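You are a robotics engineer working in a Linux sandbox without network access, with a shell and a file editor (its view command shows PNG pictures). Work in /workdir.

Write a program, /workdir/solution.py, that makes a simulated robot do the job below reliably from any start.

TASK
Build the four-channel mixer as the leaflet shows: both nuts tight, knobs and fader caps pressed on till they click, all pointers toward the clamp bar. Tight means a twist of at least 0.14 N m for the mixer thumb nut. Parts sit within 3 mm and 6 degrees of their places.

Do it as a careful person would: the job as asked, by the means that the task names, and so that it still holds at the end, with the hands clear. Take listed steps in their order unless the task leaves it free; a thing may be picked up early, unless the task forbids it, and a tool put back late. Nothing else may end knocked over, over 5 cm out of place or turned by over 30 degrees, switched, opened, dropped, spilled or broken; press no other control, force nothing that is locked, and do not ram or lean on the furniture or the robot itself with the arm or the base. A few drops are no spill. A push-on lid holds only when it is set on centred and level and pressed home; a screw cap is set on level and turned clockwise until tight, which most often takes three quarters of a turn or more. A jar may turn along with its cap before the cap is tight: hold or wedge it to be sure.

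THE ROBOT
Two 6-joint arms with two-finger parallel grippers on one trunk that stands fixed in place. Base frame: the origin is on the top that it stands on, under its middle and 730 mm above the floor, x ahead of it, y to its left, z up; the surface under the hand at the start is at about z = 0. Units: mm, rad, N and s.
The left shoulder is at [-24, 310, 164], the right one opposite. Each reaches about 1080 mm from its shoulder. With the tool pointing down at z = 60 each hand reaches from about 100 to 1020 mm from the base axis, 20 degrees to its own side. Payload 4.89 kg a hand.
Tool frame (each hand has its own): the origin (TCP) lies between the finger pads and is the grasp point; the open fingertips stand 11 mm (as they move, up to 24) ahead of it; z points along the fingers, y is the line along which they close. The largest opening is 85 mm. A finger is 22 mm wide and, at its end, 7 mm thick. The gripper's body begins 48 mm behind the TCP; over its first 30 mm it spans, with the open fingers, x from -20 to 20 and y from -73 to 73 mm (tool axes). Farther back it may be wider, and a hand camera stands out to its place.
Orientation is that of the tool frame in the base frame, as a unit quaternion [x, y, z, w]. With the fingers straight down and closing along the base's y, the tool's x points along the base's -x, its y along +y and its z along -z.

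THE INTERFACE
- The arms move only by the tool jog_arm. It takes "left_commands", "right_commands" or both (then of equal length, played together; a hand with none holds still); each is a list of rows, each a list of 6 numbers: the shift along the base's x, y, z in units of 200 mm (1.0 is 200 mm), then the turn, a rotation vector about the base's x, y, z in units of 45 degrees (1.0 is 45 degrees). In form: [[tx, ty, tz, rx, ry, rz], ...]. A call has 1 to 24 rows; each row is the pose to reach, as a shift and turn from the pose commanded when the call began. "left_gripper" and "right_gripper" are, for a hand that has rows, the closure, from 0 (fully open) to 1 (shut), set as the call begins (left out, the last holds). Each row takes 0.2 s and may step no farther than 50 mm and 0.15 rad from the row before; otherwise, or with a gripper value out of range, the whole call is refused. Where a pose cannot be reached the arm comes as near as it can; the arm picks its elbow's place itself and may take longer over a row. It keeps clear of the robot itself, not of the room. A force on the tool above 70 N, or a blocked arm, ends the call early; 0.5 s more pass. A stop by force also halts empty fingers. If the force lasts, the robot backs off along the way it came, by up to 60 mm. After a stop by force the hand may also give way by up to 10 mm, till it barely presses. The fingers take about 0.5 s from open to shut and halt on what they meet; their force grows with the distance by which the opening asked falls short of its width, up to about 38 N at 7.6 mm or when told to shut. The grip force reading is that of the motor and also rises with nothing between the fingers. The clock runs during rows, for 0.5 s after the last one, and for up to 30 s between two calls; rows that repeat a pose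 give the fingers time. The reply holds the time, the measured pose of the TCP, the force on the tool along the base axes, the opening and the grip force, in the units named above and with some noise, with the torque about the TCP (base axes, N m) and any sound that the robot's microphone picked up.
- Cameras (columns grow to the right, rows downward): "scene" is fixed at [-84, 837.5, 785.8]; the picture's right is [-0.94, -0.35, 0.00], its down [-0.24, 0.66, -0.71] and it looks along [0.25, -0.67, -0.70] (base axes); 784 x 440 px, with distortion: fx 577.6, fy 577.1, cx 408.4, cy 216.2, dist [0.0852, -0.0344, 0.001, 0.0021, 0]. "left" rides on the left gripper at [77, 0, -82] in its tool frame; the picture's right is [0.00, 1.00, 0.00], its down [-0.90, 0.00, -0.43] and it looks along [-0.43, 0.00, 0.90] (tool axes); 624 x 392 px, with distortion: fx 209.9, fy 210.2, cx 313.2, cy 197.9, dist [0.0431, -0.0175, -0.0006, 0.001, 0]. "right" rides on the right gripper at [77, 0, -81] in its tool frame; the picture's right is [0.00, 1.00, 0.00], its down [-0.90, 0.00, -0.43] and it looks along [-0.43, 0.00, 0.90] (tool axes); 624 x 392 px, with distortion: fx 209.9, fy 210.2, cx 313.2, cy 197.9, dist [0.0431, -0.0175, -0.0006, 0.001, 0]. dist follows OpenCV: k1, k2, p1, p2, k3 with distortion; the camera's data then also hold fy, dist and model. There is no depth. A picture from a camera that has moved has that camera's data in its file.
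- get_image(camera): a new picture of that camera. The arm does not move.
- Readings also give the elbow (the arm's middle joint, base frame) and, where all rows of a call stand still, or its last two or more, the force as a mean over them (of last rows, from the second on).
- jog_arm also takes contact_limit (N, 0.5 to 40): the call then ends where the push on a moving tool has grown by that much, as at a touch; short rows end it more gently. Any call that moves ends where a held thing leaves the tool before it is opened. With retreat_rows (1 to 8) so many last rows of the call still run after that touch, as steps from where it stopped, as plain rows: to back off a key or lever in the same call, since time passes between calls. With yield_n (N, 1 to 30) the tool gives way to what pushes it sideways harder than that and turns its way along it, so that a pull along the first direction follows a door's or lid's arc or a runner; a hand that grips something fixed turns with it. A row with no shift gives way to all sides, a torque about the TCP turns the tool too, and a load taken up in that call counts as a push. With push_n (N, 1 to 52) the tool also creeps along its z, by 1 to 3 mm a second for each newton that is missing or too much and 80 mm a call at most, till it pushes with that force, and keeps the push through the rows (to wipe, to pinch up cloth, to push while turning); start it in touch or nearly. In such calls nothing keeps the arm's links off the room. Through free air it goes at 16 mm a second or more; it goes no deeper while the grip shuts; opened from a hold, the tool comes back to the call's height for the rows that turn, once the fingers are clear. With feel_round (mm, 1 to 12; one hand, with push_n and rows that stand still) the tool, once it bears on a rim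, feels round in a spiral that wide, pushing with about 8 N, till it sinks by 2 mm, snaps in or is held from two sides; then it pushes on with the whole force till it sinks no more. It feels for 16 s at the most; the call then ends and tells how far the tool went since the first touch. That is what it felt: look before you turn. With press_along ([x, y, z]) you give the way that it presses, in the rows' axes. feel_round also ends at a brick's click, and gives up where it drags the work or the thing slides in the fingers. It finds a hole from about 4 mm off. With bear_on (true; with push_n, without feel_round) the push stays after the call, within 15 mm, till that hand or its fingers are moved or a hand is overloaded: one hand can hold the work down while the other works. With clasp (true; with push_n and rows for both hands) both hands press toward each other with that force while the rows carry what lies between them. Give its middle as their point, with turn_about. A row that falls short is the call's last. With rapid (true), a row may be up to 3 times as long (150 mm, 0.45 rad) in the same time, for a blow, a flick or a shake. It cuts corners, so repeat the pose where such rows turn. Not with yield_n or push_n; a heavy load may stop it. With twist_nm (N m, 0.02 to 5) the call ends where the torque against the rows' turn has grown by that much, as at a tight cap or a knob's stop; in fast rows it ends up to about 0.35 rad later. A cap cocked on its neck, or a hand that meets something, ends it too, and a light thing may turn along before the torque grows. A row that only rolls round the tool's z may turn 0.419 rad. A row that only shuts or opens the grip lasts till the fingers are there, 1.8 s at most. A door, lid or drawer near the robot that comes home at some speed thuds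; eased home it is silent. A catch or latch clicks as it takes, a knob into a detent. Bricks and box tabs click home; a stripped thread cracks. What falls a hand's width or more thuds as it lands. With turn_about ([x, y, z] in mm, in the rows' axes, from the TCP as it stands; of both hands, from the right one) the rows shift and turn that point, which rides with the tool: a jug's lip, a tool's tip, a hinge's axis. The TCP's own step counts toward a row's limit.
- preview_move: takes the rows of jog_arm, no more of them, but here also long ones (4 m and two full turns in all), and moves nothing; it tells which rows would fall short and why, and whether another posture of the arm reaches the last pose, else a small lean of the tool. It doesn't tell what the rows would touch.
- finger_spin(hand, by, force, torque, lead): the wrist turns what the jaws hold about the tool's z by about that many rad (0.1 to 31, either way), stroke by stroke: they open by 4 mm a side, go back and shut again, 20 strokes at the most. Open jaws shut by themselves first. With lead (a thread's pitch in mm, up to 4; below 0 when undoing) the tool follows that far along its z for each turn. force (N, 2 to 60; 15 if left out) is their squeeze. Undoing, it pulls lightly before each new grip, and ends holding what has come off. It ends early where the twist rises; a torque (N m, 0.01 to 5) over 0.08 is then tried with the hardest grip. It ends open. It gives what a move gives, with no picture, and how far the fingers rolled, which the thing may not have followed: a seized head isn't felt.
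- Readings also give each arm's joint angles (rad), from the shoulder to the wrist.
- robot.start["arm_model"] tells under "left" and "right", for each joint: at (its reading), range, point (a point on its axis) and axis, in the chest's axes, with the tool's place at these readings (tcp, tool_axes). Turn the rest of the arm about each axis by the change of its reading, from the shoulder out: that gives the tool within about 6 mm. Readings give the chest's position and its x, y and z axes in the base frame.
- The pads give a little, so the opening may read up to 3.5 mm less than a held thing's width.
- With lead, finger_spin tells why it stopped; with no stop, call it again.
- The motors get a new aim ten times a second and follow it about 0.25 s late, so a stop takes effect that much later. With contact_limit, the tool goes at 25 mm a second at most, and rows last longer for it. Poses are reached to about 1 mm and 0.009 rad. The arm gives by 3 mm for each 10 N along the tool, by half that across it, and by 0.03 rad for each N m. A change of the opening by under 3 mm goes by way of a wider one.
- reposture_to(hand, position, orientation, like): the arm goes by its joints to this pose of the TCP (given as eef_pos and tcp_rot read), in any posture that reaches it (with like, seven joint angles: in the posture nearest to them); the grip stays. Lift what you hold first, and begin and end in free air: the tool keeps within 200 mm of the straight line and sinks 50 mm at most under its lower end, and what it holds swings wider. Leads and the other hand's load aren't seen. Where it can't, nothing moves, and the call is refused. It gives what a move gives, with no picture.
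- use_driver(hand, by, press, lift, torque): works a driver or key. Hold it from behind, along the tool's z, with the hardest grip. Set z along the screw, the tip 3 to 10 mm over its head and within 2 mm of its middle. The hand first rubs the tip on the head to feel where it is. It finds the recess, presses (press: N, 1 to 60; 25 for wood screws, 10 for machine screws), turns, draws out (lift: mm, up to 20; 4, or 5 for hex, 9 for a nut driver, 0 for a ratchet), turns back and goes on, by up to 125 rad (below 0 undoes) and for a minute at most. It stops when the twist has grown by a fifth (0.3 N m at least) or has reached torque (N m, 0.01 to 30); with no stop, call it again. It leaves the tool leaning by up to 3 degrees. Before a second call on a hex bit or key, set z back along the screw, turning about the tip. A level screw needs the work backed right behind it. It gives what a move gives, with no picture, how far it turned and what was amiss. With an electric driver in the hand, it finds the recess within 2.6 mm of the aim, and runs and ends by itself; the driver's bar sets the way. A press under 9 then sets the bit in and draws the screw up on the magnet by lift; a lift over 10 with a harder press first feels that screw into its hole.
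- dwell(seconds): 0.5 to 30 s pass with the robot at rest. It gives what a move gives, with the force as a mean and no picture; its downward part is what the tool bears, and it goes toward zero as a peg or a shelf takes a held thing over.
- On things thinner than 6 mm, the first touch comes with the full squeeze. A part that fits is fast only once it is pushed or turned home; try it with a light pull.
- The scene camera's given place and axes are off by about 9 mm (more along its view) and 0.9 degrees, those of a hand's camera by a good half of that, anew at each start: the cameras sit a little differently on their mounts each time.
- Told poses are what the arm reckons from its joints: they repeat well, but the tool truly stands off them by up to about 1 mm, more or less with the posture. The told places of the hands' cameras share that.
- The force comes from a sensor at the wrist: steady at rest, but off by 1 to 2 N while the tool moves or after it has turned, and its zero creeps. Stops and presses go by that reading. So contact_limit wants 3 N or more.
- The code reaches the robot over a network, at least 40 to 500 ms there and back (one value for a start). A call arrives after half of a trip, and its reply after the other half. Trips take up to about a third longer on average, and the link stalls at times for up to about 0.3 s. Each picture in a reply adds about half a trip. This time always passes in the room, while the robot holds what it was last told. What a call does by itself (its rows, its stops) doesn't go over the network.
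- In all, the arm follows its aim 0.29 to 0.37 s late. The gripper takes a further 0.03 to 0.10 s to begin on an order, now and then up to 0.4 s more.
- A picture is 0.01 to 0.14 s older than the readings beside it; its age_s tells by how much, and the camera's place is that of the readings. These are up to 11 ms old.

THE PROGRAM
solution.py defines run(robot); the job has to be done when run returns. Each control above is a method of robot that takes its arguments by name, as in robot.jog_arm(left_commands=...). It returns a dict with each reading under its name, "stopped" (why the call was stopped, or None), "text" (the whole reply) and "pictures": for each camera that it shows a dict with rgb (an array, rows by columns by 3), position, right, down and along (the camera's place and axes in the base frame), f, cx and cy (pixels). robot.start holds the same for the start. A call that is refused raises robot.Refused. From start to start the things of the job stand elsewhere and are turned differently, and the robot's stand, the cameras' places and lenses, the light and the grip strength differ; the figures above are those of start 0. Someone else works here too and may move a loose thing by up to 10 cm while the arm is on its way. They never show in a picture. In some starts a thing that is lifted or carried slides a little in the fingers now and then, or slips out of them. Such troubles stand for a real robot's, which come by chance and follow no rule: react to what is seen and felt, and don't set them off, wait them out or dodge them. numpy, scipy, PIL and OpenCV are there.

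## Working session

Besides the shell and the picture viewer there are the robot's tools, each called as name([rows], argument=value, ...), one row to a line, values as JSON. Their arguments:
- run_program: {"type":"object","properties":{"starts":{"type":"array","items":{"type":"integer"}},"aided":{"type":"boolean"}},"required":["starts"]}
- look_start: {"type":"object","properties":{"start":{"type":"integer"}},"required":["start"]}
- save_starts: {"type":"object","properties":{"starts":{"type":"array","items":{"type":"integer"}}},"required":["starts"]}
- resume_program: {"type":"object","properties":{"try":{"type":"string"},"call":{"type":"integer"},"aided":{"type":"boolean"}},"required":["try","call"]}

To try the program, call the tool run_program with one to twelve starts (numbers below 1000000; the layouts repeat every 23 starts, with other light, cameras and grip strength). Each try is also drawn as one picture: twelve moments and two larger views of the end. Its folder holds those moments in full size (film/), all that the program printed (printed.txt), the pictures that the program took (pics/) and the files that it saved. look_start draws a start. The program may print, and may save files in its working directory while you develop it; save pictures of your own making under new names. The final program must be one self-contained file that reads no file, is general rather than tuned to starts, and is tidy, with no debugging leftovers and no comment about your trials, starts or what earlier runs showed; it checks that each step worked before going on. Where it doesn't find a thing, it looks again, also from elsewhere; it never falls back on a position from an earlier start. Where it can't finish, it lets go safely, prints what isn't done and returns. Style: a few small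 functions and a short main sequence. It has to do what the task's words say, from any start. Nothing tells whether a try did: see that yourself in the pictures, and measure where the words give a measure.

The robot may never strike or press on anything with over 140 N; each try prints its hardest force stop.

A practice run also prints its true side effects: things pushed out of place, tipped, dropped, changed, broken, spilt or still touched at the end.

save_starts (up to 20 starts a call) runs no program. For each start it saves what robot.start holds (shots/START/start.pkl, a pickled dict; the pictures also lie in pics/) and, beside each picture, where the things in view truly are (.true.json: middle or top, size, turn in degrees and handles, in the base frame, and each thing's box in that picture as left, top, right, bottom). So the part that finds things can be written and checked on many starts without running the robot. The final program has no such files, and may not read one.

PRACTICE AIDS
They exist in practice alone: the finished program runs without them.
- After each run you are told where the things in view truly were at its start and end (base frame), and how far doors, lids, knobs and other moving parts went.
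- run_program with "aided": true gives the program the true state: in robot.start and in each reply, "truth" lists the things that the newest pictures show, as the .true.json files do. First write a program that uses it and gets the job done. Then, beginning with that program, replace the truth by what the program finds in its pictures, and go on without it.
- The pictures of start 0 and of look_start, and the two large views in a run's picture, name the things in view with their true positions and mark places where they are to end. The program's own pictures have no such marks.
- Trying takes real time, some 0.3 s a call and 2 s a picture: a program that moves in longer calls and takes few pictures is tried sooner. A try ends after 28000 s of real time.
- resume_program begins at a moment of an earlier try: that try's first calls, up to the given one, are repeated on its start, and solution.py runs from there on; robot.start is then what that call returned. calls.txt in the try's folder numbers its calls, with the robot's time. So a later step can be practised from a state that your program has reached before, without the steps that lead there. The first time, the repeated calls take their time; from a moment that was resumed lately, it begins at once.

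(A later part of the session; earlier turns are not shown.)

```bash
cd /workdir && for r in runs/024_*; do echo "== $r"; grep -nE "FAILED|left the tool|NONE|force" $r/log.txt | cut -c1-200 | head -12; cat $r/printed.txt | tail -8; done
```

```text
== runs/024_start1
77:49 93s l lay_in>lower contact_limit=4 n=2 [293.7 88.4 100.4 y-1 t0] gap 36.9 F [0.0, -0.1, -1.2] Tz 0.0 head pan, tilt: [0.052, 1.162] | stopped in row 2 (left hand): the force on the tool changed 
104:64 120s l lay_in>lower contact_limit=4 n=2 [293.2 50.0 77.0 y-0 t0] gap 36.9 F [0.6, -0.3, 0.9] Tz 0.02 head pan, tilt: [0.052, 1.162] | stopped in row 2 (left hand): the force on the tool changed
130:78 144s l lay_in>lower contact_limit=4 n=2 [292.5 11.8 100.2 y180 t0] gap 36.9 F [0.0, 0.1, -1.4] Tz 0.0 head pan, tilt: [0.052, 1.162] | stopped in row 2 (left hand): the force on the tool change
157:93 169s l lay_in>lower contact_limit=4 n=2 [292.7 -25.4 99.7 y-1 t0] gap 36.9 F [-0.1, 0.2, -1.2] Tz -0.01 head pan, tilt: [0.052, 1.162] | stopped in row 2 (left hand): the force on the tool chan
182:108 196s r set_down contact_limit=4 n=2 [288.6 -186.8 35.9 y19 t30] gap 15.9 F [-0.3, -0.1, 2.3] Tz -0.05 head pan, tilt: [0.052, 1.162] | stopped in row 2 (right hand): the force on the tool chan
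201:120 212s r lay_in>lower contact_limit=4 n=2 [351.6 30.7 81.4 y89 t0] gap 15.9 F [0.0, -0.3, -0.3] Tz -0.01 head pan, tilt: [0.052, 1.162] | stopped in row 2 (right hand): the force on the tool cha
226:133 229s r screw_on>lower contact_limit=4 n=2 [352.3 -64.6 97.3 y7 t1] gap 21.6 F [-0.2, -0.4, 0.4] Tz 0.02 head pan, tilt: [0.052, 1.162] | stopped in row 2 (right hand): the force on the tool ch
247:154 331s r screw_on>twist hand=right by=4 force=35 torque=0.2 lead=0.8 [350.5 -65.2 87.6 y100 t0] gap 32.4 F [2.4, -2.1, 2.3] Tz 0.0 head pan, tilt: [0.052, 1.162] | fingers rolled: 0.017 | stroke
248:155 339s r screw_on>twist hand=right by=1 force=35 torque=0.34 lead=0.8 [350.5 -65.5 89.1 y43 t0] gap 32.7 F [1.1, -1.0, 0.8] Tz -0.03 head pan, tilt: [0.052, 1.162] | fingers rolled: 0.995 | stro
249:156 351s r screw_on>twist hand=right by=1 force=35 torque=0.2 lead=0.8 [350.5 -65.4 88.3 y29 t0] gap 33.3 F [0.8, -0.2, 0.2] Tz -0.01 head pan, tilt: [0.052, 1.162] | fingers rolled: 0.017 | strok
290:180 384s r screw_on>lower contact_limit=4 n=2 [352.8 126.2 97.6 y-10 t0] gap 21.9 F [0.0, 0.2, 1.0] Tz -0.01 head pan, tilt: [0.052, 1.162] | stopped in row 2 (right hand): the force on the tool c
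315:205 501s r screw_on>twist hand=right by=4 force=35 torque=0.2 lead=0.8 [353.8 126.6 88.0 y116 t0] gap 32.7 F [3.1, -2.6, 3.4] Tz -0.01 head pan, tilt: [0.052, 1.162] | fingers rolled: 0.017 | stro
The mixer is built.
calls 456 clock 879.9 cpu 146
== runs/024_start10
78:50 103s l lay_in>lower contact_limit=4 n=2 [292.9 89.0 76.9 y180 t0] gap 37.2 F [-0.6, -0.1, 0.1] Tz 0.01 stopped in row 2 (left hand): the force on the tool changed by as much as was asked; the co
92:   # fetch FAILED 
109:65 128s l lay_in>lower contact_limit=4 n=2 [292.6 51.2 76.8 y-0 t0] gap 36.8 F [0.3, -0.4, 2.3] Tz 0.03 stopped in row 2 (left hand): the force on the tool changed by as much as was asked; the com
131:77 153s l set_down contact_limit=4 n=2 [334.8 284.0 56.4 y-82 t45] gap 36.8 F [0.7, 0.1, 0.5] Tz 0.09 stopped in row 2 (left hand): the force on the tool changed by as much as was asked; the comma
150:89 172s l lay_in>lower contact_limit=4 n=2 [293.9 12.9 100.5 y-0 t0] gap 36.8 F [-0.1, -0.2, -1.7] Tz 0.0 stopped in row 2 (left hand): the force on the tool changed by as much as was asked; the c
185:108 231s l lay_in>lower contact_limit=4 n=2 [290.7 -25.1 99.8 y-0 t0] gap 36.8 F [-0.3, -0.2, -1.4] Tz 0.02 stopped in row 2 (left hand): the force on the tool changed by as much as was asked; the
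210:123 261s r set_down contact_limit=4 n=2 [280.0 -170.1 40.4 y176 t15] gap 16.0 F [1.4, 0.5, -0.8] Tz -0.01 stopped in row 2 (right hand): the force on the tool changed by as much as was asked; the 
251:147 300s r set_down contact_limit=4 n=2 [253.0 -180.0 39.6 y32 t15] gap 21.5 F [0.2, 0.2, 1.1] Tz -0.03 stopped in row 2 (right hand): the force on the tool changed by as much as was asked; the co
270:159 316s r screw_on>lower contact_limit=4 n=2 [349.3 -65.3 97.1 y29 t0] gap 21.5 F [0.3, -0.1, 0.7] Tz -0.02 stopped in row 2 (right hand): the force on the tool changed by as much as was asked; t
291:180 418s r screw_on>twist hand=right by=4 force=35 torque=0.2 lead=0.8 [350.0 -64.2 87.7 y53 t0] gap 33.2 F [-0.9, 0.0, 0.2] Tz -0.01 fingers rolled: 0.0 | strokes: 2 | stopped: the twist at the w
292:181 426s r screw_on>twist hand=right by=1 force=35 torque=0.34 lead=0.8 [349.8 -65.6 88.2 y-5 t0] gap 32.5 F [2.2, -0.5, -2.1] Tz -0.03 fingers rolled: 0.995 | strokes: 1
293:182 438s r screw_on>twist hand=right by=1 force=35 torque=0.2 lead=0.8 [349.7 -65.3 87.8 y-10 t0] gap 32.5 F [2.1, -0.7, -1.7] Tz -0.02 fingers rolled: 0.0 | strokes: 2 | stopped: the twist at the
The mixer is built.
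calls 533 clock 1127.7 cpu 217
== runs/024_start11
77:49 93s l lay_in>lower contact_limit=4 n=2 [292.8 89.0 77.2 y0 t0] gap 37.1 F [0.5, -0.7, 1.6] Tz 0.0 stopped in row 2 (left hand): the force on the tool changed by as much as was asked; the command
102:62 111s l lay_in>lower contact_limit=4 n=2 [292.6 51.3 85.7 y-0 t1] gap 36.8 F [1.1, -0.5, -1.5] Tz 0.0 stopped in row 2 (left hand): the force on the tool changed by as much as was asked; the com
128:76 135s l lay_in>lower contact_limit=4 n=2 [293.9 13.0 77.1 y-0 t0] gap 36.8 F [0.0, -0.9, 0.5] Tz 0.01 stopped in row 2 (left hand): the force on the tool changed by as much as was asked; the com
150:88 156s l set_down contact_limit=4 n=2 [301.6 278.9 61.0 y30 t15] gap 36.8 F [1.0, -0.2, 0.7] Tz -0.02 stopped in row 2 (left hand): the force on the tool changed by as much as was asked; the comm
169:100 173s l lay_in>lower contact_limit=4 n=2 [293.2 -24.5 77.3 y-0 t0] gap 36.8 F [-0.8, 0.7, 1.3] Tz 0.01 stopped in row 2 (left hand): the force on the tool changed by as much as was asked; the c
185:108 200s r drag contact_limit=4 n=2 [454.3 -146.7 34.2 y0 t0] gap 0.0 F [-0.1, 0.4, 0.5] Tz 0.0 stopped in row 2 (right hand): the force on the tool changed by as much as was asked; the commanded 
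207:121 218s r lay_in>lower contact_limit=4 n=2 [351.6 32.6 92.8 y90 t1] gap 16.1 F [0.4, -0.1, -1.3] Tz 0.03 stopped in row 2 (right hand): the force on the tool changed by as much as was asked; the 
234:136 240s r screw_on>lower contact_limit=4 n=2 [353.5 -63.2 98.1 y60 t0] gap 21.3 F [-0.4, -0.4, 0.6] Tz 0.01 stopped in row 2 (right hand): the force on the tool changed by as much as was asked; t
255:157 345s r screw_on>twist hand=right by=4 force=35 torque=0.2 lead=0.8 [353.1 -62.8 88.6 y93 t0] gap 33.2 F [-0.5, 0.9, 0.3] Tz -0.04 fingers rolled: 0.017 | strokes: 2 | stopped: the twist at the
256:158 352s r screw_on>twist hand=right by=1 force=35 torque=0.34 lead=0.8 [354.0 -63.1 88.4 y36 t0] gap 32.5 F [0.7, -1.1, 0.3] Tz 0.0 fingers rolled: 0.995 | strokes: 1
257:159 364s r screw_on>twist hand=right by=1 force=35 torque=0.2 lead=0.8 [354.0 -63.3 88.5 y30 t0] gap 32.5 F [0.5, -1.7, 0.3] Tz 0.02 fingers rolled: 0.017 | strokes: 2 | stopped: the twist at the 
282:172 380s r screw_on>lower contact_limit=4 n=2 [353.3 128.5 98.0 y40 t0] gap 21.3 F [-0.4, 0.2, 0.3] Tz 0.01 stopped in row 2 (right hand): the force on the tool changed by as much as was asked; th
The mixer is built.
calls 460 clock 920.3 cpu 150
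== runs/024_start14
78:50 100s l lay_in>lower contact_limit=4 n=2 [294.8 -10.8 101.2 y-180 t0] gap 37.2 F [-0.7, 0.3, -0.8] Tz 0.01 head pan, tilt: [-0.082, 1.169] | stopped in row 2 (left hand): the force on the tool ch
105:65 141s l lay_in>lower contact_limit=4 n=2 [290.9 -48.2 77.1 y179 t0] gap 36.7 F [0.2, 0.0, 1.2] Tz 0.02 head pan, tilt: [-0.082, 1.169] | stopped in row 2 (left hand): the force on the tool chang
130:78 162s l lay_in>lower contact_limit=4 n=2 [290.4 -85.8 77.0 y-1 t0] gap 36.7 F [0.2, -0.5, 0.9] Tz 0.01 head pan, tilt: [-0.082, 1.169] | stopped in row 2 (left hand): the force on the tool chang
155:91 184s l lay_in>lower contact_limit=4 n=2 [290.3 -124.3 77.2 y-1 t0] gap 36.7 F [-0.4, 0.6, 1.0] Tz 0.02 head pan, tilt: [-0.082, 1.169] | stopped in row 2 (left hand): the force on the tool chan
178:104 204s r set_down contact_limit=4 n=2 [336.4 -326.2 36.0 y-73 t30] gap 16.1 F [-1.6, 0.5, 1.9] Tz 0.04 head pan, tilt: [-0.084, 1.169] | stopped in row 2 (right hand): the force on the tool chan
197:116 220s r lay_in>lower contact_limit=4 n=2 [350.4 -68.5 98.1 y-91 t0] gap 16.1 F [0.0, -0.4, -1.5] Tz -0.01 head pan, tilt: [-0.082, 1.169] | stopped in row 2 (right hand): the force on the tool 
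220:129 241s r set_down contact_limit=4 n=2 [141.8 -157.2 30.8 y53 t15] gap 21.1 F [0.4, 0.8, 0.6] Tz 0.01 head pan, tilt: [-0.082, 1.169] | stopped in row 2 (right hand): the force on the tool change
239:141 257s r screw_on>lower contact_limit=4 n=2 [349.3 -164.3 96.7 y57 t0] gap 21.6 F [-0.7, -0.2, 0.5] Tz -0.01 head pan, tilt: [-0.082, 1.169] | stopped in row 2 (right hand): the force on the too
260:162 358s r screw_on>twist hand=right by=4 force=35 torque=0.2 lead=0.8 [350.2 -163.1 88.2 y34 t0] gap 33.2 F [0.7, -0.5, -2.3] Tz -0.04 head pan, tilt: [-0.082, 1.169] | fingers rolled: 0.0 | stro
261:163 373s r screw_on>twist hand=right by=1 force=35 torque=0.34 lead=0.8 [350.0 -164.6 88.1 y-22 t0] gap 31.9 F [3.0, -1.4, -8.8] Tz -0.07 head pan, tilt: [-0.082, 1.169] | fingers rolled: 0.995 | 
262:164 385s r screw_on>twist hand=right by=1 force=35 torque=0.2 lead=0.8 [349.7 -164.9 88.5 y-22 t0] gap 31.9 F [3.4, -1.3, -8.6] Tz -0.08 head pan, tilt: [-0.082, 1.169] | fingers rolled: 0.0 | str
284:176 405s r set_down contact_limit=4 n=2 [360.8 -261.4 40.6 y-19 t15] gap 22.0 F [-0.2, 0.1, 0.8] Tz 0.02 head pan, tilt: [-0.082, 1.169] | stopped in row 2 (right hand): the force on the tool chan
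The mixer is built.
calls 467 clock 930.0 cpu 161
== runs/024_start17
95:62 119s r lay_in>lower contact_limit=4 n=2 [293.1 89.9 100.1 y-0 t0] gap 36.7 F [-0.1, 0.0, -1.4] Tz -0.01 stopped in row 2 (right hand): the force on the tool changed by as much as was asked; the 
123:78 149s l lay_in>lower contact_limit=4 n=2 [293.1 51.4 76.7 y-0 t0] gap 36.7 F [0.1, -0.4, 1.0] Tz -0.02 stopped in row 2 (left hand): the force on the tool changed by as much as was asked; the co
148:91 170s l lay_in>lower contact_limit=4 n=2 [292.2 13.3 100.6 y-180 t1] gap 36.7 F [-0.3, -0.2, -1.6] Tz 0.0 stopped in row 2 (left hand): the force on the tool changed by as much as was asked; the
176:107 218s l lay_in>lower contact_limit=4 n=2 [289.9 -23.3 77.2 y-180 t0] gap 36.7 F [0.3, 0.3, 0.2] Tz -0.01 stopped in row 2 (left hand): the force on the tool changed by as much as was asked; the
199:120 237s r set_down contact_limit=4 n=2 [249.4 -225.4 40.4 y-73 t15] gap 16.0 F [0.5, -0.2, 1.3] Tz -0.06 stopped in row 2 (right hand): the force on the tool changed by as much as was asked; the 
248:148 279s r set_down contact_limit=4 n=2 [275.9 -191.3 39.2 y14 t45] gap 22.1 F [0.2, 0.5, 1.0] Tz 0.05 stopped in row 2 (right hand): the force on the tool changed by as much as was asked; the com
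267:160 294s r screw_on>lower contact_limit=4 n=2 [349.7 -62.0 96.5 y12 t0] gap 21.8 F [0.1, 0.4, 0.6] Tz -0.02 stopped in row 2 (right hand): the force on the tool changed by as much as was asked; th
288:181 393s r screw_on>twist hand=right by=4 force=35 torque=0.2 lead=0.8 [350.0 -61.6 91.2 y54 t0] gap 32.6 F [1.6, 1.9, 0.2] Tz -0.09 fingers rolled: 0.0 | strokes: 2 | stopped: the twist at the wr
289:182 406s r screw_on>twist hand=right by=1 force=35 torque=0.34 lead=0.8 [349.4 -62.5 91.2 y28 t0] gap 33.3 F [0.7, 1.2, -0.2] Tz -0.05 fingers rolled: 0.122 | strokes: 2 | stopped: the twist at th
319:198 436s r set_down contact_limit=4 n=2 [262.5 -220.4 33.2 y104 t60] gap 21.8 F [-0.3, -0.7, 1.5] Tz 0.04 stopped in row 2 (right hand): the force on the tool changed by as much as was asked; the 
343:213 465s r set_down contact_limit=4 n=2 [277.0 -163.3 41.2 y-63 t0] gap 21.1 F [0.5, 0.0, 0.1] Tz 0.01 stopped in row 2 (right hand): the force on the tool changed by as much as was asked; the com
368:229 495s r set_down contact_limit=4 n=2 [244.2 -157.4 31.1 y-46 t60] gap 21.1 F [-0.2, 0.1, 1.2] Tz 0.0 stopped in row 2 (right hand): the force on the tool changed by as much as was asked; the co
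The mixer is built.
calls 510 clock 1000.2 cpu 184
== runs/024_start2
77:49 105s l lay_in>lower contact_limit=4 n=2 [293.2 88.3 101.3 y-0 t0] gap 36.8 F [0.4, 1.1, -0.7] Tz 0.07 stopped in row 2 (left hand): the force on the tool changed by as much as was asked; the com
93:   # fetch FAILED 
110:66 144s l lay_in>lower contact_limit=4 n=2 [291.8 52.1 77.0 y-180 t0] gap 36.8 F [0.1, -0.1, 0.7] Tz 0.02 stopped in row 2 (left hand): the force on the tool changed by as much as was asked; the c
135:79 169s l lay_in>lower contact_limit=4 n=2 [292.5 14.2 100.8 y-180 t0] gap 36.8 F [0.5, -0.2, -1.1] Tz -0.02 stopped in row 2 (left hand): the force on the tool changed by as much as was asked; th
162:94 217s l lay_in>lower contact_limit=4 n=2 [292.5 -23.5 77.2 y0 t0] gap 36.8 F [-0.3, 0.5, 0.3] Tz 0.01 stopped in row 2 (left hand): the force on the tool changed by as much as was asked; the com
185:107 244s r set_down contact_limit=4 n=2 [311.3 -134.9 40.2 y-1 t15] gap 15.9 F [0.0, 0.0, 0.0] Tz -0.04 stopped in row 2 (right hand): the force on the tool changed by as much as was asked; the co
204:119 265s r lay_in>lower contact_limit=4 n=2 [351.0 34.4 81.3 y-90 t0] gap 15.9 F [0.1, 0.1, 0.0] Tz 0.07 stopped in row 2 (right hand): the force on the tool changed by as much as was asked; the c
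226:131 289s r set_down contact_limit=4 n=2 [254.9 -178.8 39.6 y-88 t15] gap 21.2 F [-0.4, 0.0, 0.6] Tz 0.01 stopped in row 2 (right hand): the force on the tool changed by as much as was asked; the c
245:143 308s r screw_on>lower contact_limit=4 n=2 [351.7 -63.0 97.3 y-91 t0] gap 21.2 F [0.0, 0.0, 0.1] Tz 0.0 stopped in row 2 (right hand): the force on the tool changed by as much as was asked; the
266:164 426s r screw_on>twist hand=right by=4 force=35 torque=0.2 lead=0.8 [348.8 -64.7 88.0 y-114 t0] gap 32.8 F [0.1, 0.0, -1.2] Tz -0.03 fingers rolled: 3.997 | strokes: 3
267:165 449s r screw_on>twist hand=right by=4 force=35 torque=0.2 lead=0.8 [349.6 -65.4 87.9 y83 t0] gap 33.1 F [-2.3, -1.3, 1.0] Tz 0.03 fingers rolled: 0.244 | strokes: 2 | stopped: the twist at the
268:166 456s r screw_on>twist hand=right by=1 force=35 torque=0.34 lead=0.8 [348.1 -64.6 88.1 y26 t0] gap 32.5 F [-1.9, -1.3, 1.4] Tz 0.0 fingers rolled: 0.995 | strokes: 1
The mixer is built.
calls 471 clock 1111.7 cpu 109
== runs/024_start4
74:48 103s l set_down contact_limit=4 n=2 [308.7 -230.1 55.8 y78 t31] gap 37.2 F [0.2, -0.2, 0.6] Tz 0.0 head pan, tilt: [0.379, 1.052] | stopped in row 2 (left hand): the force on the tool changed by
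88:58 124s r line_up>go n=17 [293.5 82.8 183.4 y178 t0] gap 0.0 F [1.2, 0.2, 1.3] Tz -0.09 head pan, tilt: [0.379, 1.052] | stopped in row 15 (right hand): the held thing left the tool; the commanded 
89:   # line_up FAILED 
95:   # build_in FAILED 
123:77 159s r lay_in>lower contact_limit=4 n=2 [292.4 89.3 76.5 y180 t0] gap 37.2 F [-0.4, -0.3, 1.6] Tz -0.03 head pan, tilt: [0.379, 1.052] | stopped in row 2 (right hand): the force on the tool cha
145:89 184s r set_down contact_limit=4 n=2 [288.6 -167.3 59.0 y151 t30] gap 36.8 F [0.3, 0.4, 0.0] Tz -0.03 head pan, tilt: [0.379, 1.052] | stopped in row 2 (right hand): the force on the tool change
164:101 206s r lay_in>lower contact_limit=4 n=2 [293.4 51.4 76.5 y-0 t1] gap 36.8 F [-0.2, 0.0, 0.8] Tz 0.02 head pan, tilt: [0.379, 1.052] | stopped in row 2 (right hand): the force on the tool chang
179:   # fetch FAILED 
193:116 245s l set_down contact_limit=4 n=2 [308.5 -234.0 53.2 y-102 t23] gap 37.2 F [-0.7, -0.6, 0.0] Tz 0.03 head pan, tilt: [0.379, 1.052] | stopped in row 2 (left hand): the force on the tool chan
213:129 269s r lay_in>lower contact_limit=4 n=2 [291.5 13.1 99.9 y180 t1] gap 37.2 F [-0.4, -0.6, -1.9] Tz 0.01 head pan, tilt: [0.379, 1.052] | stopped in row 2 (right hand): the force on the tool ch
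241:145 314s l lay_in>lower contact_limit=4 n=2 [291.2 -26.9 76.8 y-1 t0] gap 36.8 F [0.0, -0.5, 0.9] Tz 0.0 head pan, tilt: [0.379, 1.052] | stopped in row 2 (left hand): the force on the tool change
264:158 338s r set_down contact_limit=4 n=2 [313.9 -163.6 40.1 y-176 t15] gap 16.1 F [-2.5, -0.6, 5.2] Tz 0.07 head pan, tilt: [0.379, 1.052] | stopped in row 2 (right hand): the force on the tool cha
The mixer is built.
calls 490 clock 1035.2 cpu 172
== runs/024_start9
79:51 101s l lay_in>lower contact_limit=4 n=2 [294.7 137.6 101.0 y-180 t0] gap 36.9 F [0.2, 0.2, -0.3] Tz -0.01 stopped in row 2 (left hand): the force on the tool changed by as much as was asked; the
106:66 143s l lay_in>lower contact_limit=4 n=2 [292.1 100.9 76.4 y0 t0] gap 36.9 F [0.2, 0.1, 0.9] Tz 0.02 stopped in row 2 (left hand): the force on the tool changed by as much as was asked; the comm
131:79 165s l lay_in>lower contact_limit=4 n=2 [291.6 62.8 76.3 y-180 t0] gap 36.9 F [0.2, 0.3, 1.3] Tz -0.01 stopped in row 2 (left hand): the force on the tool changed by as much as was asked; the c
156:92 185s l lay_in>lower contact_limit=4 n=2 [292.8 25.4 76.7 y0 t0] gap 36.9 F [0.0, -0.2, 0.5] Tz -0.02 stopped in row 2 (left hand): the force on the tool changed by as much as was asked; the com
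204:118 223s r set_down contact_limit=4 n=2 [281.3 -104.7 39.2 y28 t30] gap 21.7 F [0.3, 0.5, 1.0] Tz 0.03 stopped in row 2 (right hand): the force on the tool changed by as much as was asked; the com
223:130 237s r screw_on>lower contact_limit=4 n=2 [352.6 -14.0 97.2 y32 t0] gap 21.1 F [0.8, 0.5, 0.1] Tz 0.03 stopped in row 2 (right hand): the force on the tool changed by as much as was asked; the
244:151 335s r screw_on>twist hand=right by=4 force=35 torque=0.2 lead=0.8 [352.4 -13.4 87.8 y98 t0] gap 33.2 F [0.8, 1.1, 0.7] Tz 0.02 fingers rolled: 0.157 | strokes: 2 | stopped: the twist at the w
245:152 343s r screw_on>twist hand=right by=1 force=35 torque=0.34 lead=0.8 [353.5 -14.0 88.5 y41 t0] gap 32.5 F [0.1, 0.4, -0.6] Tz 0.0 fingers rolled: 0.995 | strokes: 1
246:153 355s r screw_on>twist hand=right by=1 force=35 torque=0.2 lead=0.8 [353.6 -13.6 87.8 y29 t0] gap 33.2 F [1.0, 0.6, -0.5] Tz 0.01 fingers rolled: 0.157 | strokes: 2 | stopped: the twist at the 
271:166 372s r screw_on>lower contact_limit=4 n=2 [352.1 177.8 96.4 y19 t0] gap 21.1 F [0.6, -0.7, 1.4] Tz 0.0 stopped in row 2 (right hand): the force on the tool changed by as much as was asked; the
296:191 489s r screw_on>twist hand=right by=4 force=35 torque=0.2 lead=0.8 [352.5 178.7 87.8 y115 t0] gap 32.5 F [1.2, 0.8, 3.2] Tz 0.05 fingers rolled: 0.157 | strokes: 2 | stopped: the twist at the 
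297:192 496s r screw_on>twist hand=right by=1 force=35 torque=0.34 lead=0.8 [352.6 178.9 88.5 y58 t0] gap 32.5 F [0.8, -0.4, 1.1] Tz 0.01 fingers rolled: 0.995 | strokes: 1
The mixer is built.
calls 462 clock 902.4 cpu 106
```

```bash
cd /workdir && cat src/00_head.py src/10_geom.py src/20_shapes.py src/30_vision.py
```

```text
"""Builds the four-channel mixer: strips, clamp bar, nuts, knobs, fader caps.

Parts are found with the hand cameras by fitting the edges of simple solid models.
Poses are 4 x 4 matrices in the base frame; units are mm, rad and N.
"""
from collections import Counter, namedtuple
from contextlib import suppress
from copy import copy
from functools import cached_property, lru_cache
from itertools import chain, islice, permutations, product, takewhile

import cv2
import numpy as np
from numpy import pi, radians
from numpy.linalg import inv, norm
from scipy.spatial.transform import Rotation


# ---------------------------------------------------------------- poses

def shift(x=0.0, y=0.0, z=0.0):
    pose = np.eye(4)
    pose[:3, 3] = x, y, z
    return pose


def turn(x=0.0, y=0.0, z=0.0):
    pose = np.eye(4)
    pose[:3, :3] = cv2.Rodrigues(np.array([x, y, z], float))[0]
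    return pose


def at(pose):
    return pose[..., :3, 3]


def rotvec(pose):
    return Rotation.from_matrix(pose[..., :3, :3]).as_rotvec()


def apply(poses, points):
    return points @ np.swapaxes(poses[..., :3, :3], -1, -2) + poses[..., None, :3, 3]


def unit(vectors):
    return vectors / (norm(vectors, axis=-1, keepdims=True) + 1e-9)


def dot(a, b):
    return np.einsum("...i,...i", a, b)


def wrap(angle):
    return (angle + pi) % (2 * pi) - pi


def close(a, b, length, angle):
    return norm(at(a) - at(b)) < length and norm(rotvec(a @ inv(b))) < angle


def tilt(pose):
    """Rotation vector that takes the vertical to the pose's z axis."""
    x, y, z = pose[:3, 2]
    return np.arctan2(np.hypot(x, y), z) * unit(np.array([-y, x, 0]))


def heading(pose):
    level = turn(*-tilt(pose)) @ pose
    return np.arctan2(level[1, 0], level[0, 0])


DOWN = turn(y=pi)


# ---------------------------------------------------------------- shapes

Block = namedtuple("Block", "centre half colour sides taper", defaults=(4, 1))  # an upright box or drum; if flat, a print


def box(x0, x1, y0, y1, z0, z1, colour=None):
    low, high = np.array([x0, y0, z0]), np.array([x1, y1, z1])
    return Block((low + high) / 2, abs(high - low) / 2, colour)


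def drum(x, y, radius, z0, z1, colour=None, sides=24, taper=1):
    return box(x - radius, x + radius, y - radius, y + radius, z0, z1, colour)._replace(sides=sides, taper=taper)


def distance(block, points):
    """Signed distance of points from a block."""
    local = points - block.centre
    over = abs(local) - block.half
    if block.sides > 4:
        over = np.stack([np.hypot(local[..., 0], local[..., 1]) - block.half[0], over[..., 2]], -1)
    return norm(np.maximum(over, 0), axis=-1) + np.minimum(over.max(-1), 0)


def outline(block):
    """Corners of a block's ground plan, anticlockwise, about its centre."""
    angles = (np.arange(block.sides) + 0.5) * 2 * pi / block.sides
    return np.c_[np.cos(angles), np.sin(angles), 0 * angles] * block.half * (2 ** 0.5 if block.sides == 4 else 1)


def block_edges(block):
    """Each edge as: start, end, the normals of its two faces, the way out of the block."""
    ring, up = outline(block), np.array([0, 0, 1.0])
    foot, top = block.centre - block.half * up + ring, block.centre + block.half * up + ring * block.taper
    walls = unit(np.cross(ring - np.roll(ring, 1, 0), up))
    for i, wall in enumerate(walls):
        if block.half[2] == 0:
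            facing = up if block.centre[2] > -4 else -up
            yield top[i - 1], top[i], facing, facing, wall
        else:
            yield top[i - 1], top[i], up, wall, wall + up
            yield foot[i - 1], foot[i], -up, wall, wall - up
            yield foot[i - 1], top[i - 1], walls[i - 1], wall, wall + walls[i - 1]


class Shape:
    """Blocks, and points along their edges for matching against pictures; no edge counts for more than the longest length."""

    def __init__(self, blocks, spacing, longest=np.inf):
        self.blocks = blocks
        self.solids = [b for b in blocks if b.half[2] > 0]
        self.corners = np.vstack([b.centre + outline(b) + [0, 0, s * b.half[2]] for b in self.solids for s in (-1, 1)])
        rows, weights = [], []
        for block in (b for b in blocks if b.colour):
            for a, b, *rest in block_edges(block):
                count = max(1, round(norm(b - a) / spacing))
                rows += [(a + (b - a) * (i + 0.5) / count, (b - a) / count, *rest, TINTS[block.colour]) for i in range(count)]
                weights += [min(1, longest / norm(b - a))] * count
        self.points, self.steps, self.face_a, self.face_b, self.outward, self.tints = np.array(rows).transpose(1, 0, 2)
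        bend = dot(self.face_a, self.face_b)
        self.smooth, self.printed = abs(bend - 0.85) < 0.14, bend > 0.99
        self.weights = np.array(weights) * (1 + self.printed)

    def showing(self, eyes):
        """Which edge points face these eyes, and which of them bound their block in the picture."""
        a, b = (eyes @ face.T > dot(face, self.points) for face in (self.face_a, self.face_b))
        return (a ^ b) | (a & ~self.smooth), (a ^ b) | self.printed


def hidden(solids, eye, points):
    """Which points lie behind one of the solids; a solid is a pose and blocks."""
    covered = np.zeros(len(points), bool)
    for pose, blocks in solids:
        local = apply(inv(pose), np.r_[[eye], points])
        rays = local[0] - local[1:] + 1e-9
        for block in blocks:
            start, half = local[1:] - block.centre, block.half * ((0.93, 0.93, 1) if block.sides > 4 else 1) - 0.1
            ends = np.stack([(-half - start) / rays, (half - start) / rays])
            enter, leave = ends.min(0), ends.max(0)
            if block.sides > 4:
                a, b = dot(rays[:, :2], rays[:, :2]), dot(rays[:, :2], start[:, :2])
                root = np.sqrt(np.maximum(b * b - a * (dot(start[:, :2], start[:, :2]) - half[0] ** 2), 0))
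                enter[:, :2], leave[:, :2] = ((-b - root) / a)[:, None], ((root - b) / a)[:, None]
            covered |= np.maximum(enter.max(1), 0) < np.minimum(leave.min(1), 1)
    return covered


# How each colour differs from what lies round it, as weights on the logarithms of red, green and blue.
TINTS = {"red": (1, -1, 0), "yellow": (0, 1, -1), "green": (-1, 1, 0), "blue": (-1, 0, 1), "brass": (0, 1, -1),
         "white": (0.4, 0.3, 0.3), "dark": (-0.4, -0.4, -0.2), "any": (0, 0, 0)}
CHANNELS = {"red": 57, "yellow": 19, "green": -19, "blue": -57}
STUDS = [(60, -96.5), (60, 96.5)]
SHAFTS, FADER, FACE = (32, -1), -36, 54
PITCH, THREAD = 0.8, 43  # of the studs: mm a turn, and rad that run a nut down with some to spare

# The case, from its middle at the height of the strips' faces; x points to the back.
CASE_FRAME = ([box(-74, 74, -77.5, 77.5, -45, -3)] + [box(-74, 74, s * 77.5, s * 111, -45, 0) for s in (-1, 1)]
              + [box(-73.5, -67.6, y - 16, y + 16, -3, -3, colour) for colour, y in CHANNELS.items()])
SLOTS = {colour: box(-52.4, 52.4, y - 15.5, y + 15.5, -3, -3, "dark") for colour, y in CHANNELS.items()}


def strip_blocks(colour):
    """A channel strip, from the middle of its face."""
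    return ([box(-67, 67, -18.5, 18.5, -3, 0, "any"), box(-52, 52, -15, 15, -34, -3, "any"), box(-65, -57, -7, 7, 0, 18, colour),
             box(-67, -53, -18.5, 18.5, 0, 0, colour), box(49.5, 67, -18.5, 18.5, 0, 0, colour), box(-51.5, -21, -1.4, 1.4, 0, 0, "dark"),
             box(FADER - 3, FADER + 3, -1, 1, 0, 9)]
            + [block for x in SHAFTS for block in (drum(x, 0, 8, 0, 0, colour, 16), drum(x, 0, 3, 0, 10))])


def knob_blocks(colour):
    return [drum(0, 0, 8, -8.5, 8.2, colour, taper=0.94), drum(0, 0, 3.3, -8.5, -8.5, "dark", 12),
            box(0.7, 7.5, -0.85, 0.85, 8.7, 8.7, "dark" if colour == "yellow" else "white")]


BAR_BLOCKS = [box(-7.85, 7.85, -110, 110, -5, 5, "any")] + [drum(0, y, 3.5, z, z, "dark", 12) for _, y in STUDS for z in (-5, 5)]
NUT_BLOCKS = [drum(0, 0, 10.9, -3, 7, "brass"), drum(0, 0, 5.5, -7, -3, "any")] + [drum(0, 0, 2.7, z, z, "dark", 12) for z in (-7, 7)]
CAP_BLOCKS = [box(-9.8, 9.8, -5.8, 5.8, -7, 7, "any"), box(-0.7, 0.7, -5.8, 5.8, 7, 7, "dark"), box(-3, 3, -1.2, 1.2, -7, -7, "dark")]
CASE_HULL = [box(-76, 76, -112, 112, -45, 0)] + [drum(x, y, 2.5, 0, 17) for x, y in STUDS]
SHUT_PADS = [box(-8.7, 8.7, s * 0.5, s * 6, -11.7, 24.3, "any") for s in (-1, 1)]

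# The workplace, in the bench frame: origin on the table under the board's middle, x toward the wall.
TABLE, BOARD = box(-350, 222, -600, 600, -40, 0), box(-101, 101, -400, 400, 0, 9, "any")
ROOM = [(shift(), [TABLE, BOARD, box(222, 400, -560, 900, -40, 2000), drum(190, -462, 16, 160, 2000),
                   box(-60, 400, 598, 900, -40, 2000), box(178, 222, 45, 478, 0, 300)]),
        (shift(111) @ turn(y=radians(13)), [box(0, 60, 45, 478, 0, 312)])]
# The robot's own fixed parts: the mast, its bracket and the arms' feet.
TRUNK = [(shift(), [drum(0, 0, 50, 0, 80), box(-110, 82, -24, 24, 80, 122), drum(60, 420, 76, 0, 100), drum(60, -420, 76, 0, 100)]),
         (shift(z=110) @ turn(y=-0.13), [drum(0, 0, 28, 0, 800)])]


# ---------------------------------------------------------------- vision

def nudge(change):
    return shift(*change[:3]) @ turn(*change[3:6])


# Where the hand cameras are said to sit in their tool frames.
CAMERAS = {side: shift(76.9, 0, z) @ turn(y=radians(-25.49)) @ turn(z=pi / 2) for side, z in (("left", -81.8), ("right", -81.0))}


class View:
    """One picture of a hand camera."""

    def __init__(self, picture, side, mount, gap):
        self.told = shift(*picture["position"])
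        self.told[:3, :3] = Rotation.from_matrix(np.c_[picture["right"], picture["down"], picture["along"]]).as_matrix()
        self.lens = np.array([[picture["f"], 0, picture["cx"]], [0, picture["fy"], picture["cy"]], [0, 0, 1]])
        self.distortion = np.array(picture["dist"], float)
        self.rgb = cv2.GaussianBlur(np.float32(picture["rgb"]), (0, 0), 0.6)
        self.logs = np.log(self.rgb + 8)
        dx, dy = self.slopes = [cv2.Scharr(self.logs, -1, k, 1 - k) / 32 for k in (1, 0)]
        xx, xy, yy = (cv2.GaussianBlur(dot(a, b), (0, 0), 1.3) for a, b in ((dx, dx), (dx, dy), (dy, dy)))
        self.grain = np.dstack([yy - xx, -2 * xy]) / (xx + yy + 0.006)[..., None]  # the edges' direction, as a doubled angle
        self.tool, self.gap, self.covers = self.told @ inv(CAMERAS[side]), gap, []
        self.correct(mount)

    def correct(self, mount):
        """Applies the camera's mounting error and masks the fingers."""
        self.pose = self.told @ mount
        self.free = np.ones(self.rgb.shape[:2], np.float32)
        for corners in finger_hulls(self.gap):
            cv2.fillConvexPoly(self.free, cv2.convexHull(np.int32(self.pixels(apply(inv(self.pose) @ self.tool, corners)))), 0)

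    def pixels(self, points):
        """Where points in the camera's frame show."""
        k1, k2, p1, p2, _ = self.distortion
        a, b = np.moveaxis(points[..., :2] / np.maximum(points[..., 2:], 1), -1, 0)
        r = np.minimum(a * a + b * b, 3.6)
        grow = 1 + k1 * r + k2 * r * r
        u, v = a * grow + 2 * p1 * a * b + p2 * (r + 2 * a * a), b * grow + p1 * (r + 2 * b * b) + 2 * p2 * a * b
        return np.stack([u * self.lens[0, 0] + self.lens[0, 2], v * self.lens[1, 1] + self.lens[1, 2]], -1)

    def rays(self, pixels):
        flat = cv2.undistortPoints(np.float64(pixels).reshape(-1, 1, 2), self.lens, self.distortion)[:, 0]
        return unit(np.c_[flat, np.ones(len(flat))] @ self.pose[:3, :3].T)

    def among(self, solids):
        """The same view, allowing for what these solids hide."""
        view = copy(self)
        view.covers = solids
        return view

    def shows(self, point):
        local = apply(inv(self.pose), point[None])
        inside = local[0, 2] > 0.5 * norm(local[0, :2]) and sample(self.free, self.pixels(local)[None])[0, 0] > 0.99
        return inside and not hidden(self.covers, at(self.pose), point[None])[0]

    def rate(self, shape, poses):
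        """Roughly, for many poses at once: the length of edge that the picture bears out, and the length in view."""
        relative = np.float32(inv(self.pose) @ poses)
        showing, bounding = shape.showing(at(inv(relative)))
        here, ahead = (self.pixels(apply(relative, np.float32(shape.points + s * shape.steps))) for s in (0, 1))
        u, v = np.moveaxis(ahead - here, -1, 0)
        length, grain = np.hypot(u, v) + 1e-6, sample(self.grain, here)
        normals = np.cross(shape.steps, shape.outward)
        sense = np.sign(at(inv(relative)) @ normals.T - dot(normals, shape.points))
        drop = sense * (u * dot(sample(self.slopes[1], here), shape.tints) - v * dot(sample(self.slopes[0], here), shape.tints)) / length
        borne = (grain[..., 0] * (u * u - v * v) + grain[..., 1] * 2 * u * v) / length
        borne *= np.where(bounding & shape.tints.any(1), np.clip(drop / 0.04, 0, 1), 1)
        weight = showing * sample(self.free, here) * shape.weights
        return (weight * borne).sum(1), (weight * length).sum(1)

    @cached_property
    def plan(self):
        """A 2 mm grid over the table, where it shows in the picture, and whether it does."""
        grid = np.dstack([*np.meshgrid(np.arange(-90, 600, 2.0), at(self.pose)[1] + np.arange(-400, 400, 2.0)), np.full((400, 345), 10)])
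        local = apply(inv(self.pose), grid)
        pixels = np.float32(self.pixels(local))
        return grid, pixels, (sample(self.free, pixels) > 0.99) & (local[..., 2] > 1)

    @lru_cache(16)
    def spots(self, colour):
        """Strength and ray of each roundish patch of this colour that has about the size of a knob, or if dark of a hole."""
        (grid, pixels, seen), size = self.plan, 6 if colour == "dark" else 16
        level = cv2.remap(likeness(self.logs, colour), pixels, None, cv2.INTER_LINEAR, borderMode=cv2.BORDER_REPLICATE)
        level = cv2.GaussianBlur(level, (0, 0), size / 5)
        xx, xy, yy = (cv2.Sobel(level, -1, 2 - k, k) for k in range(3))
        level = -((xx + yy) / 2 + np.hypot((xx - yy) / 2, xy)) * (size / 6) ** 2 * seen
        peaks = (level == cv2.dilate(level, np.ones((7, 7)))) & (level > 0.08)
        return list(zip(level[peaks], unit(grid[peaks] - at(self.pose))))

    def match(self, shape, relative, reach):
        """Pairs the visible edge points with the picture's edges within reach (pixels) across them."""
        pose = self.pose @ relative
        keep, bounding = shape.showing(at(inv(relative)))
        keep &= sample(self.free, self.pixels(apply(relative, shape.points))[None])[0] > 0.99
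        keep[keep] = ~hidden([(pose, shape.solids)] + self.covers, at(self.pose), apply(pose, shape.points[keep]))
        if keep.sum() < 4:
            return None
        points = shape.points[keep]
        here, ahead, outside = self.pixels(apply(relative, points + 0.1 * np.stack([0 * points, shape.steps[keep], shape.outward[keep]])))
        along = unit(ahead - here)
        across = along[:, ::-1] * [1, -1]
        across *= np.sign(dot(across, outside - here))[:, None]
        offsets = np.arange(-reach - 1.5, reach + 1.6, 0.5)
        line = here[:, None] + offsets[:, None] * across[:, None]
        left, middle, right = (sample(self.rgb, line + s * along[:, None]) for s in (-0.7, 0, 0.7))
        profile = (left + middle + right) / 3
        slope = norm(profile[:, 2:] - profile[:, :-2], axis=2)
        before, peak, after = slope[:, 1:-3], slope[:, 2:-2], slope[:, 3:-1]
        tints = (shape.tints * bounding[:, None])[keep][:, None]
        drop = dot(np.log((profile[:, :-6] + 8) / (profile[:, 6:] + 8)), tints) - 0.04 * tints.any(2)
        askew = norm(right - left, axis=2)[:, 3:-3]
        strength = peak ** 2 / (peak ** 2 + askew ** 2 + (2 + 0.025 * norm(profile[:, 3:-3], axis=2)) ** 2)
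        strength *= (peak > before) & (peak >= after) & (drop >= 0)
        pick = np.arange(len(points)), (strength * np.exp(-(offsets[3:-3] / reach) ** 2)).argmax(1)
        offset = (offsets[3:-3] + np.clip(0.25 * (after - before) / (abs(2 * peak - before - after) + 1e-6), -0.25, 0.25))[pick]
        return Match(points, here + offset[:, None] * across, across, strength[pick], 10 * norm(ahead - here, axis=1) * shape.weights[keep], offset)


Match = namedtuple("Match", "points found across strength length offset")


def sample(image, pixels):
    return cv2.remap(image, np.float32(pixels), None, cv2.INTER_LINEAR)


def likeness(logs, colour):
    """How well logarithmic colours pass for the named one."""
    r, g, b = np.moveaxis(logs, -1, 0)
    if colour in ("white", "dark"):
        return np.minimum(r, b) if colour == "white" else -g
    lead = {"red": r - np.maximum(g, b) - abs(g - b) - 0.2, "green": g - np.maximum(r, b) - 0.05, "blue": b - np.maximum(r, g) - 0.1}
    return np.maximum(lead.get(colour, np.minimum(r, g) - b - 0.15), 0)


def adjust(terms, spread, reaches, change=None):
    """The change, expected within spread, that lays shapes on the pictures' edges.

    Each term is a view, a shape and a function of the view and the change that gives the shape's pose in the camera's frame.
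    """
    spread = np.array(spread, float)
    change = np.zeros(len(spread)) if change is None else change
    for reach in reaches:
        pairs = [(view, match, place) for view, shape, place in terms if (match := view.match(shape, place(view, change), reach))]
        if not pairs:
            break

        def misses(trial):
            return np.concatenate([dot(m.found - v.pixels(apply(place(v, trial), m.points)), m.across) for v, m, place in pairs])

        miss, step = misses(change), 0 * change
        slopes = np.array([miss - misses(change + small) for small in np.eye(len(change)) * 1e-4]).T / 1e-4
        trust = np.concatenate([m.strength * np.minimum(m.length, 3) for _, m, _ in pairs])
        for scale in (reach, reach / 2, reach / 4):
            weighted = slopes.T * trust / (1 + ((miss - slopes @ step) / scale) ** 2)
            step = np.linalg.solve(weighted @ slopes + np.diag(spread ** -2), weighted @ miss - change / spread ** 2)
        change = change + step
    return change


def agreement(shape, pose, views):
    """The share of the shape's visible edges that the pictures show, and their length in pixels."""
    matches = [match for view in views if (match := view.match(shape, inv(view.pose) @ pose, 2))]
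    length = sum(m.length.sum() for m in matches)
    return sum((m.length * m.strength * np.exp(-(m.offset / 1.3) ** 2)).sum() for m in matches) / (length + 20), length



def rating(shape, poses, views):
    borne, length = np.sum([view.rate(shape, poses) for view in views], 0)
    return borne / (length + 0.5 * length.max() + 20)


def climb(shape, pose, views, spread, axes=np.eye(4)):
    """Random search near a pose, within spread along and about the axes, for one that the pictures bear out better."""
    random = np.random.default_rng(0)
    for scale in (1, 0.7, 0.5, 0.3):
        changes = (random.normal(size=(40 * np.count_nonzero(spread), 6)) * spread * scale).reshape(-1, 2, 3) @ axes[:3, :3].T
        poses = np.repeat(pose[None], len(changes) + 1, 0)
        poses[1:, :3, 3] += changes[:, 0]
        poses[1:, :3, :3] = Rotation.from_rotvec(changes[:, 1]).as_matrix() @ pose[:3, :3]
        pose = poses[rating(shape, poses, views).argmax()]
    return pose


def fit(shape, pose, views, spread, axes=np.eye(4)):
    """The pose near the given one, within spread along and about the axes, that matches the pictures."""
    centred = shift(*at(pose) - at(axes)) @ axes
    rest = inv(centred) @ pose
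    terms = [(view, shape, lambda v, change: inv(v.pose) @ centred @ nudge(change) @ rest) for view in views]
    return centred @ nudge(adjust(terms, np.add(spread, 1e-4), (4, 3, 2, 2))) @ rest


def along_pointer(view, pose):
    """A knob's pose, turned a little to lie exactly along the pointer that the view shows on its top."""
    xs, ys, line = np.linspace(1.2, 6.8, 12), np.linspace(-2.3, 2.3, 23), np.eye(4)
    grid = np.dstack([*np.meshgrid(xs, ys), np.full((23, 12), 8.7)])
    for _ in range(4):
        patch = sample(view.rgb, view.pixels(apply(inv(view.pose) @ pose @ line, grid)))
        patch = patch - np.linspace(patch[0], patch[-1], 23)
        ink = np.maximum(patch @ patch.sum((0, 1)), 1e-3) ** 2
        slope, offset = np.polyfit(xs, ys @ ink / ink.sum(0), 1)
        line = line @ shift(y=offset) @ turn(z=slope)
    return pose @ turn(z=heading(line)) if abs(heading(line)) < 0.15 else pose
```

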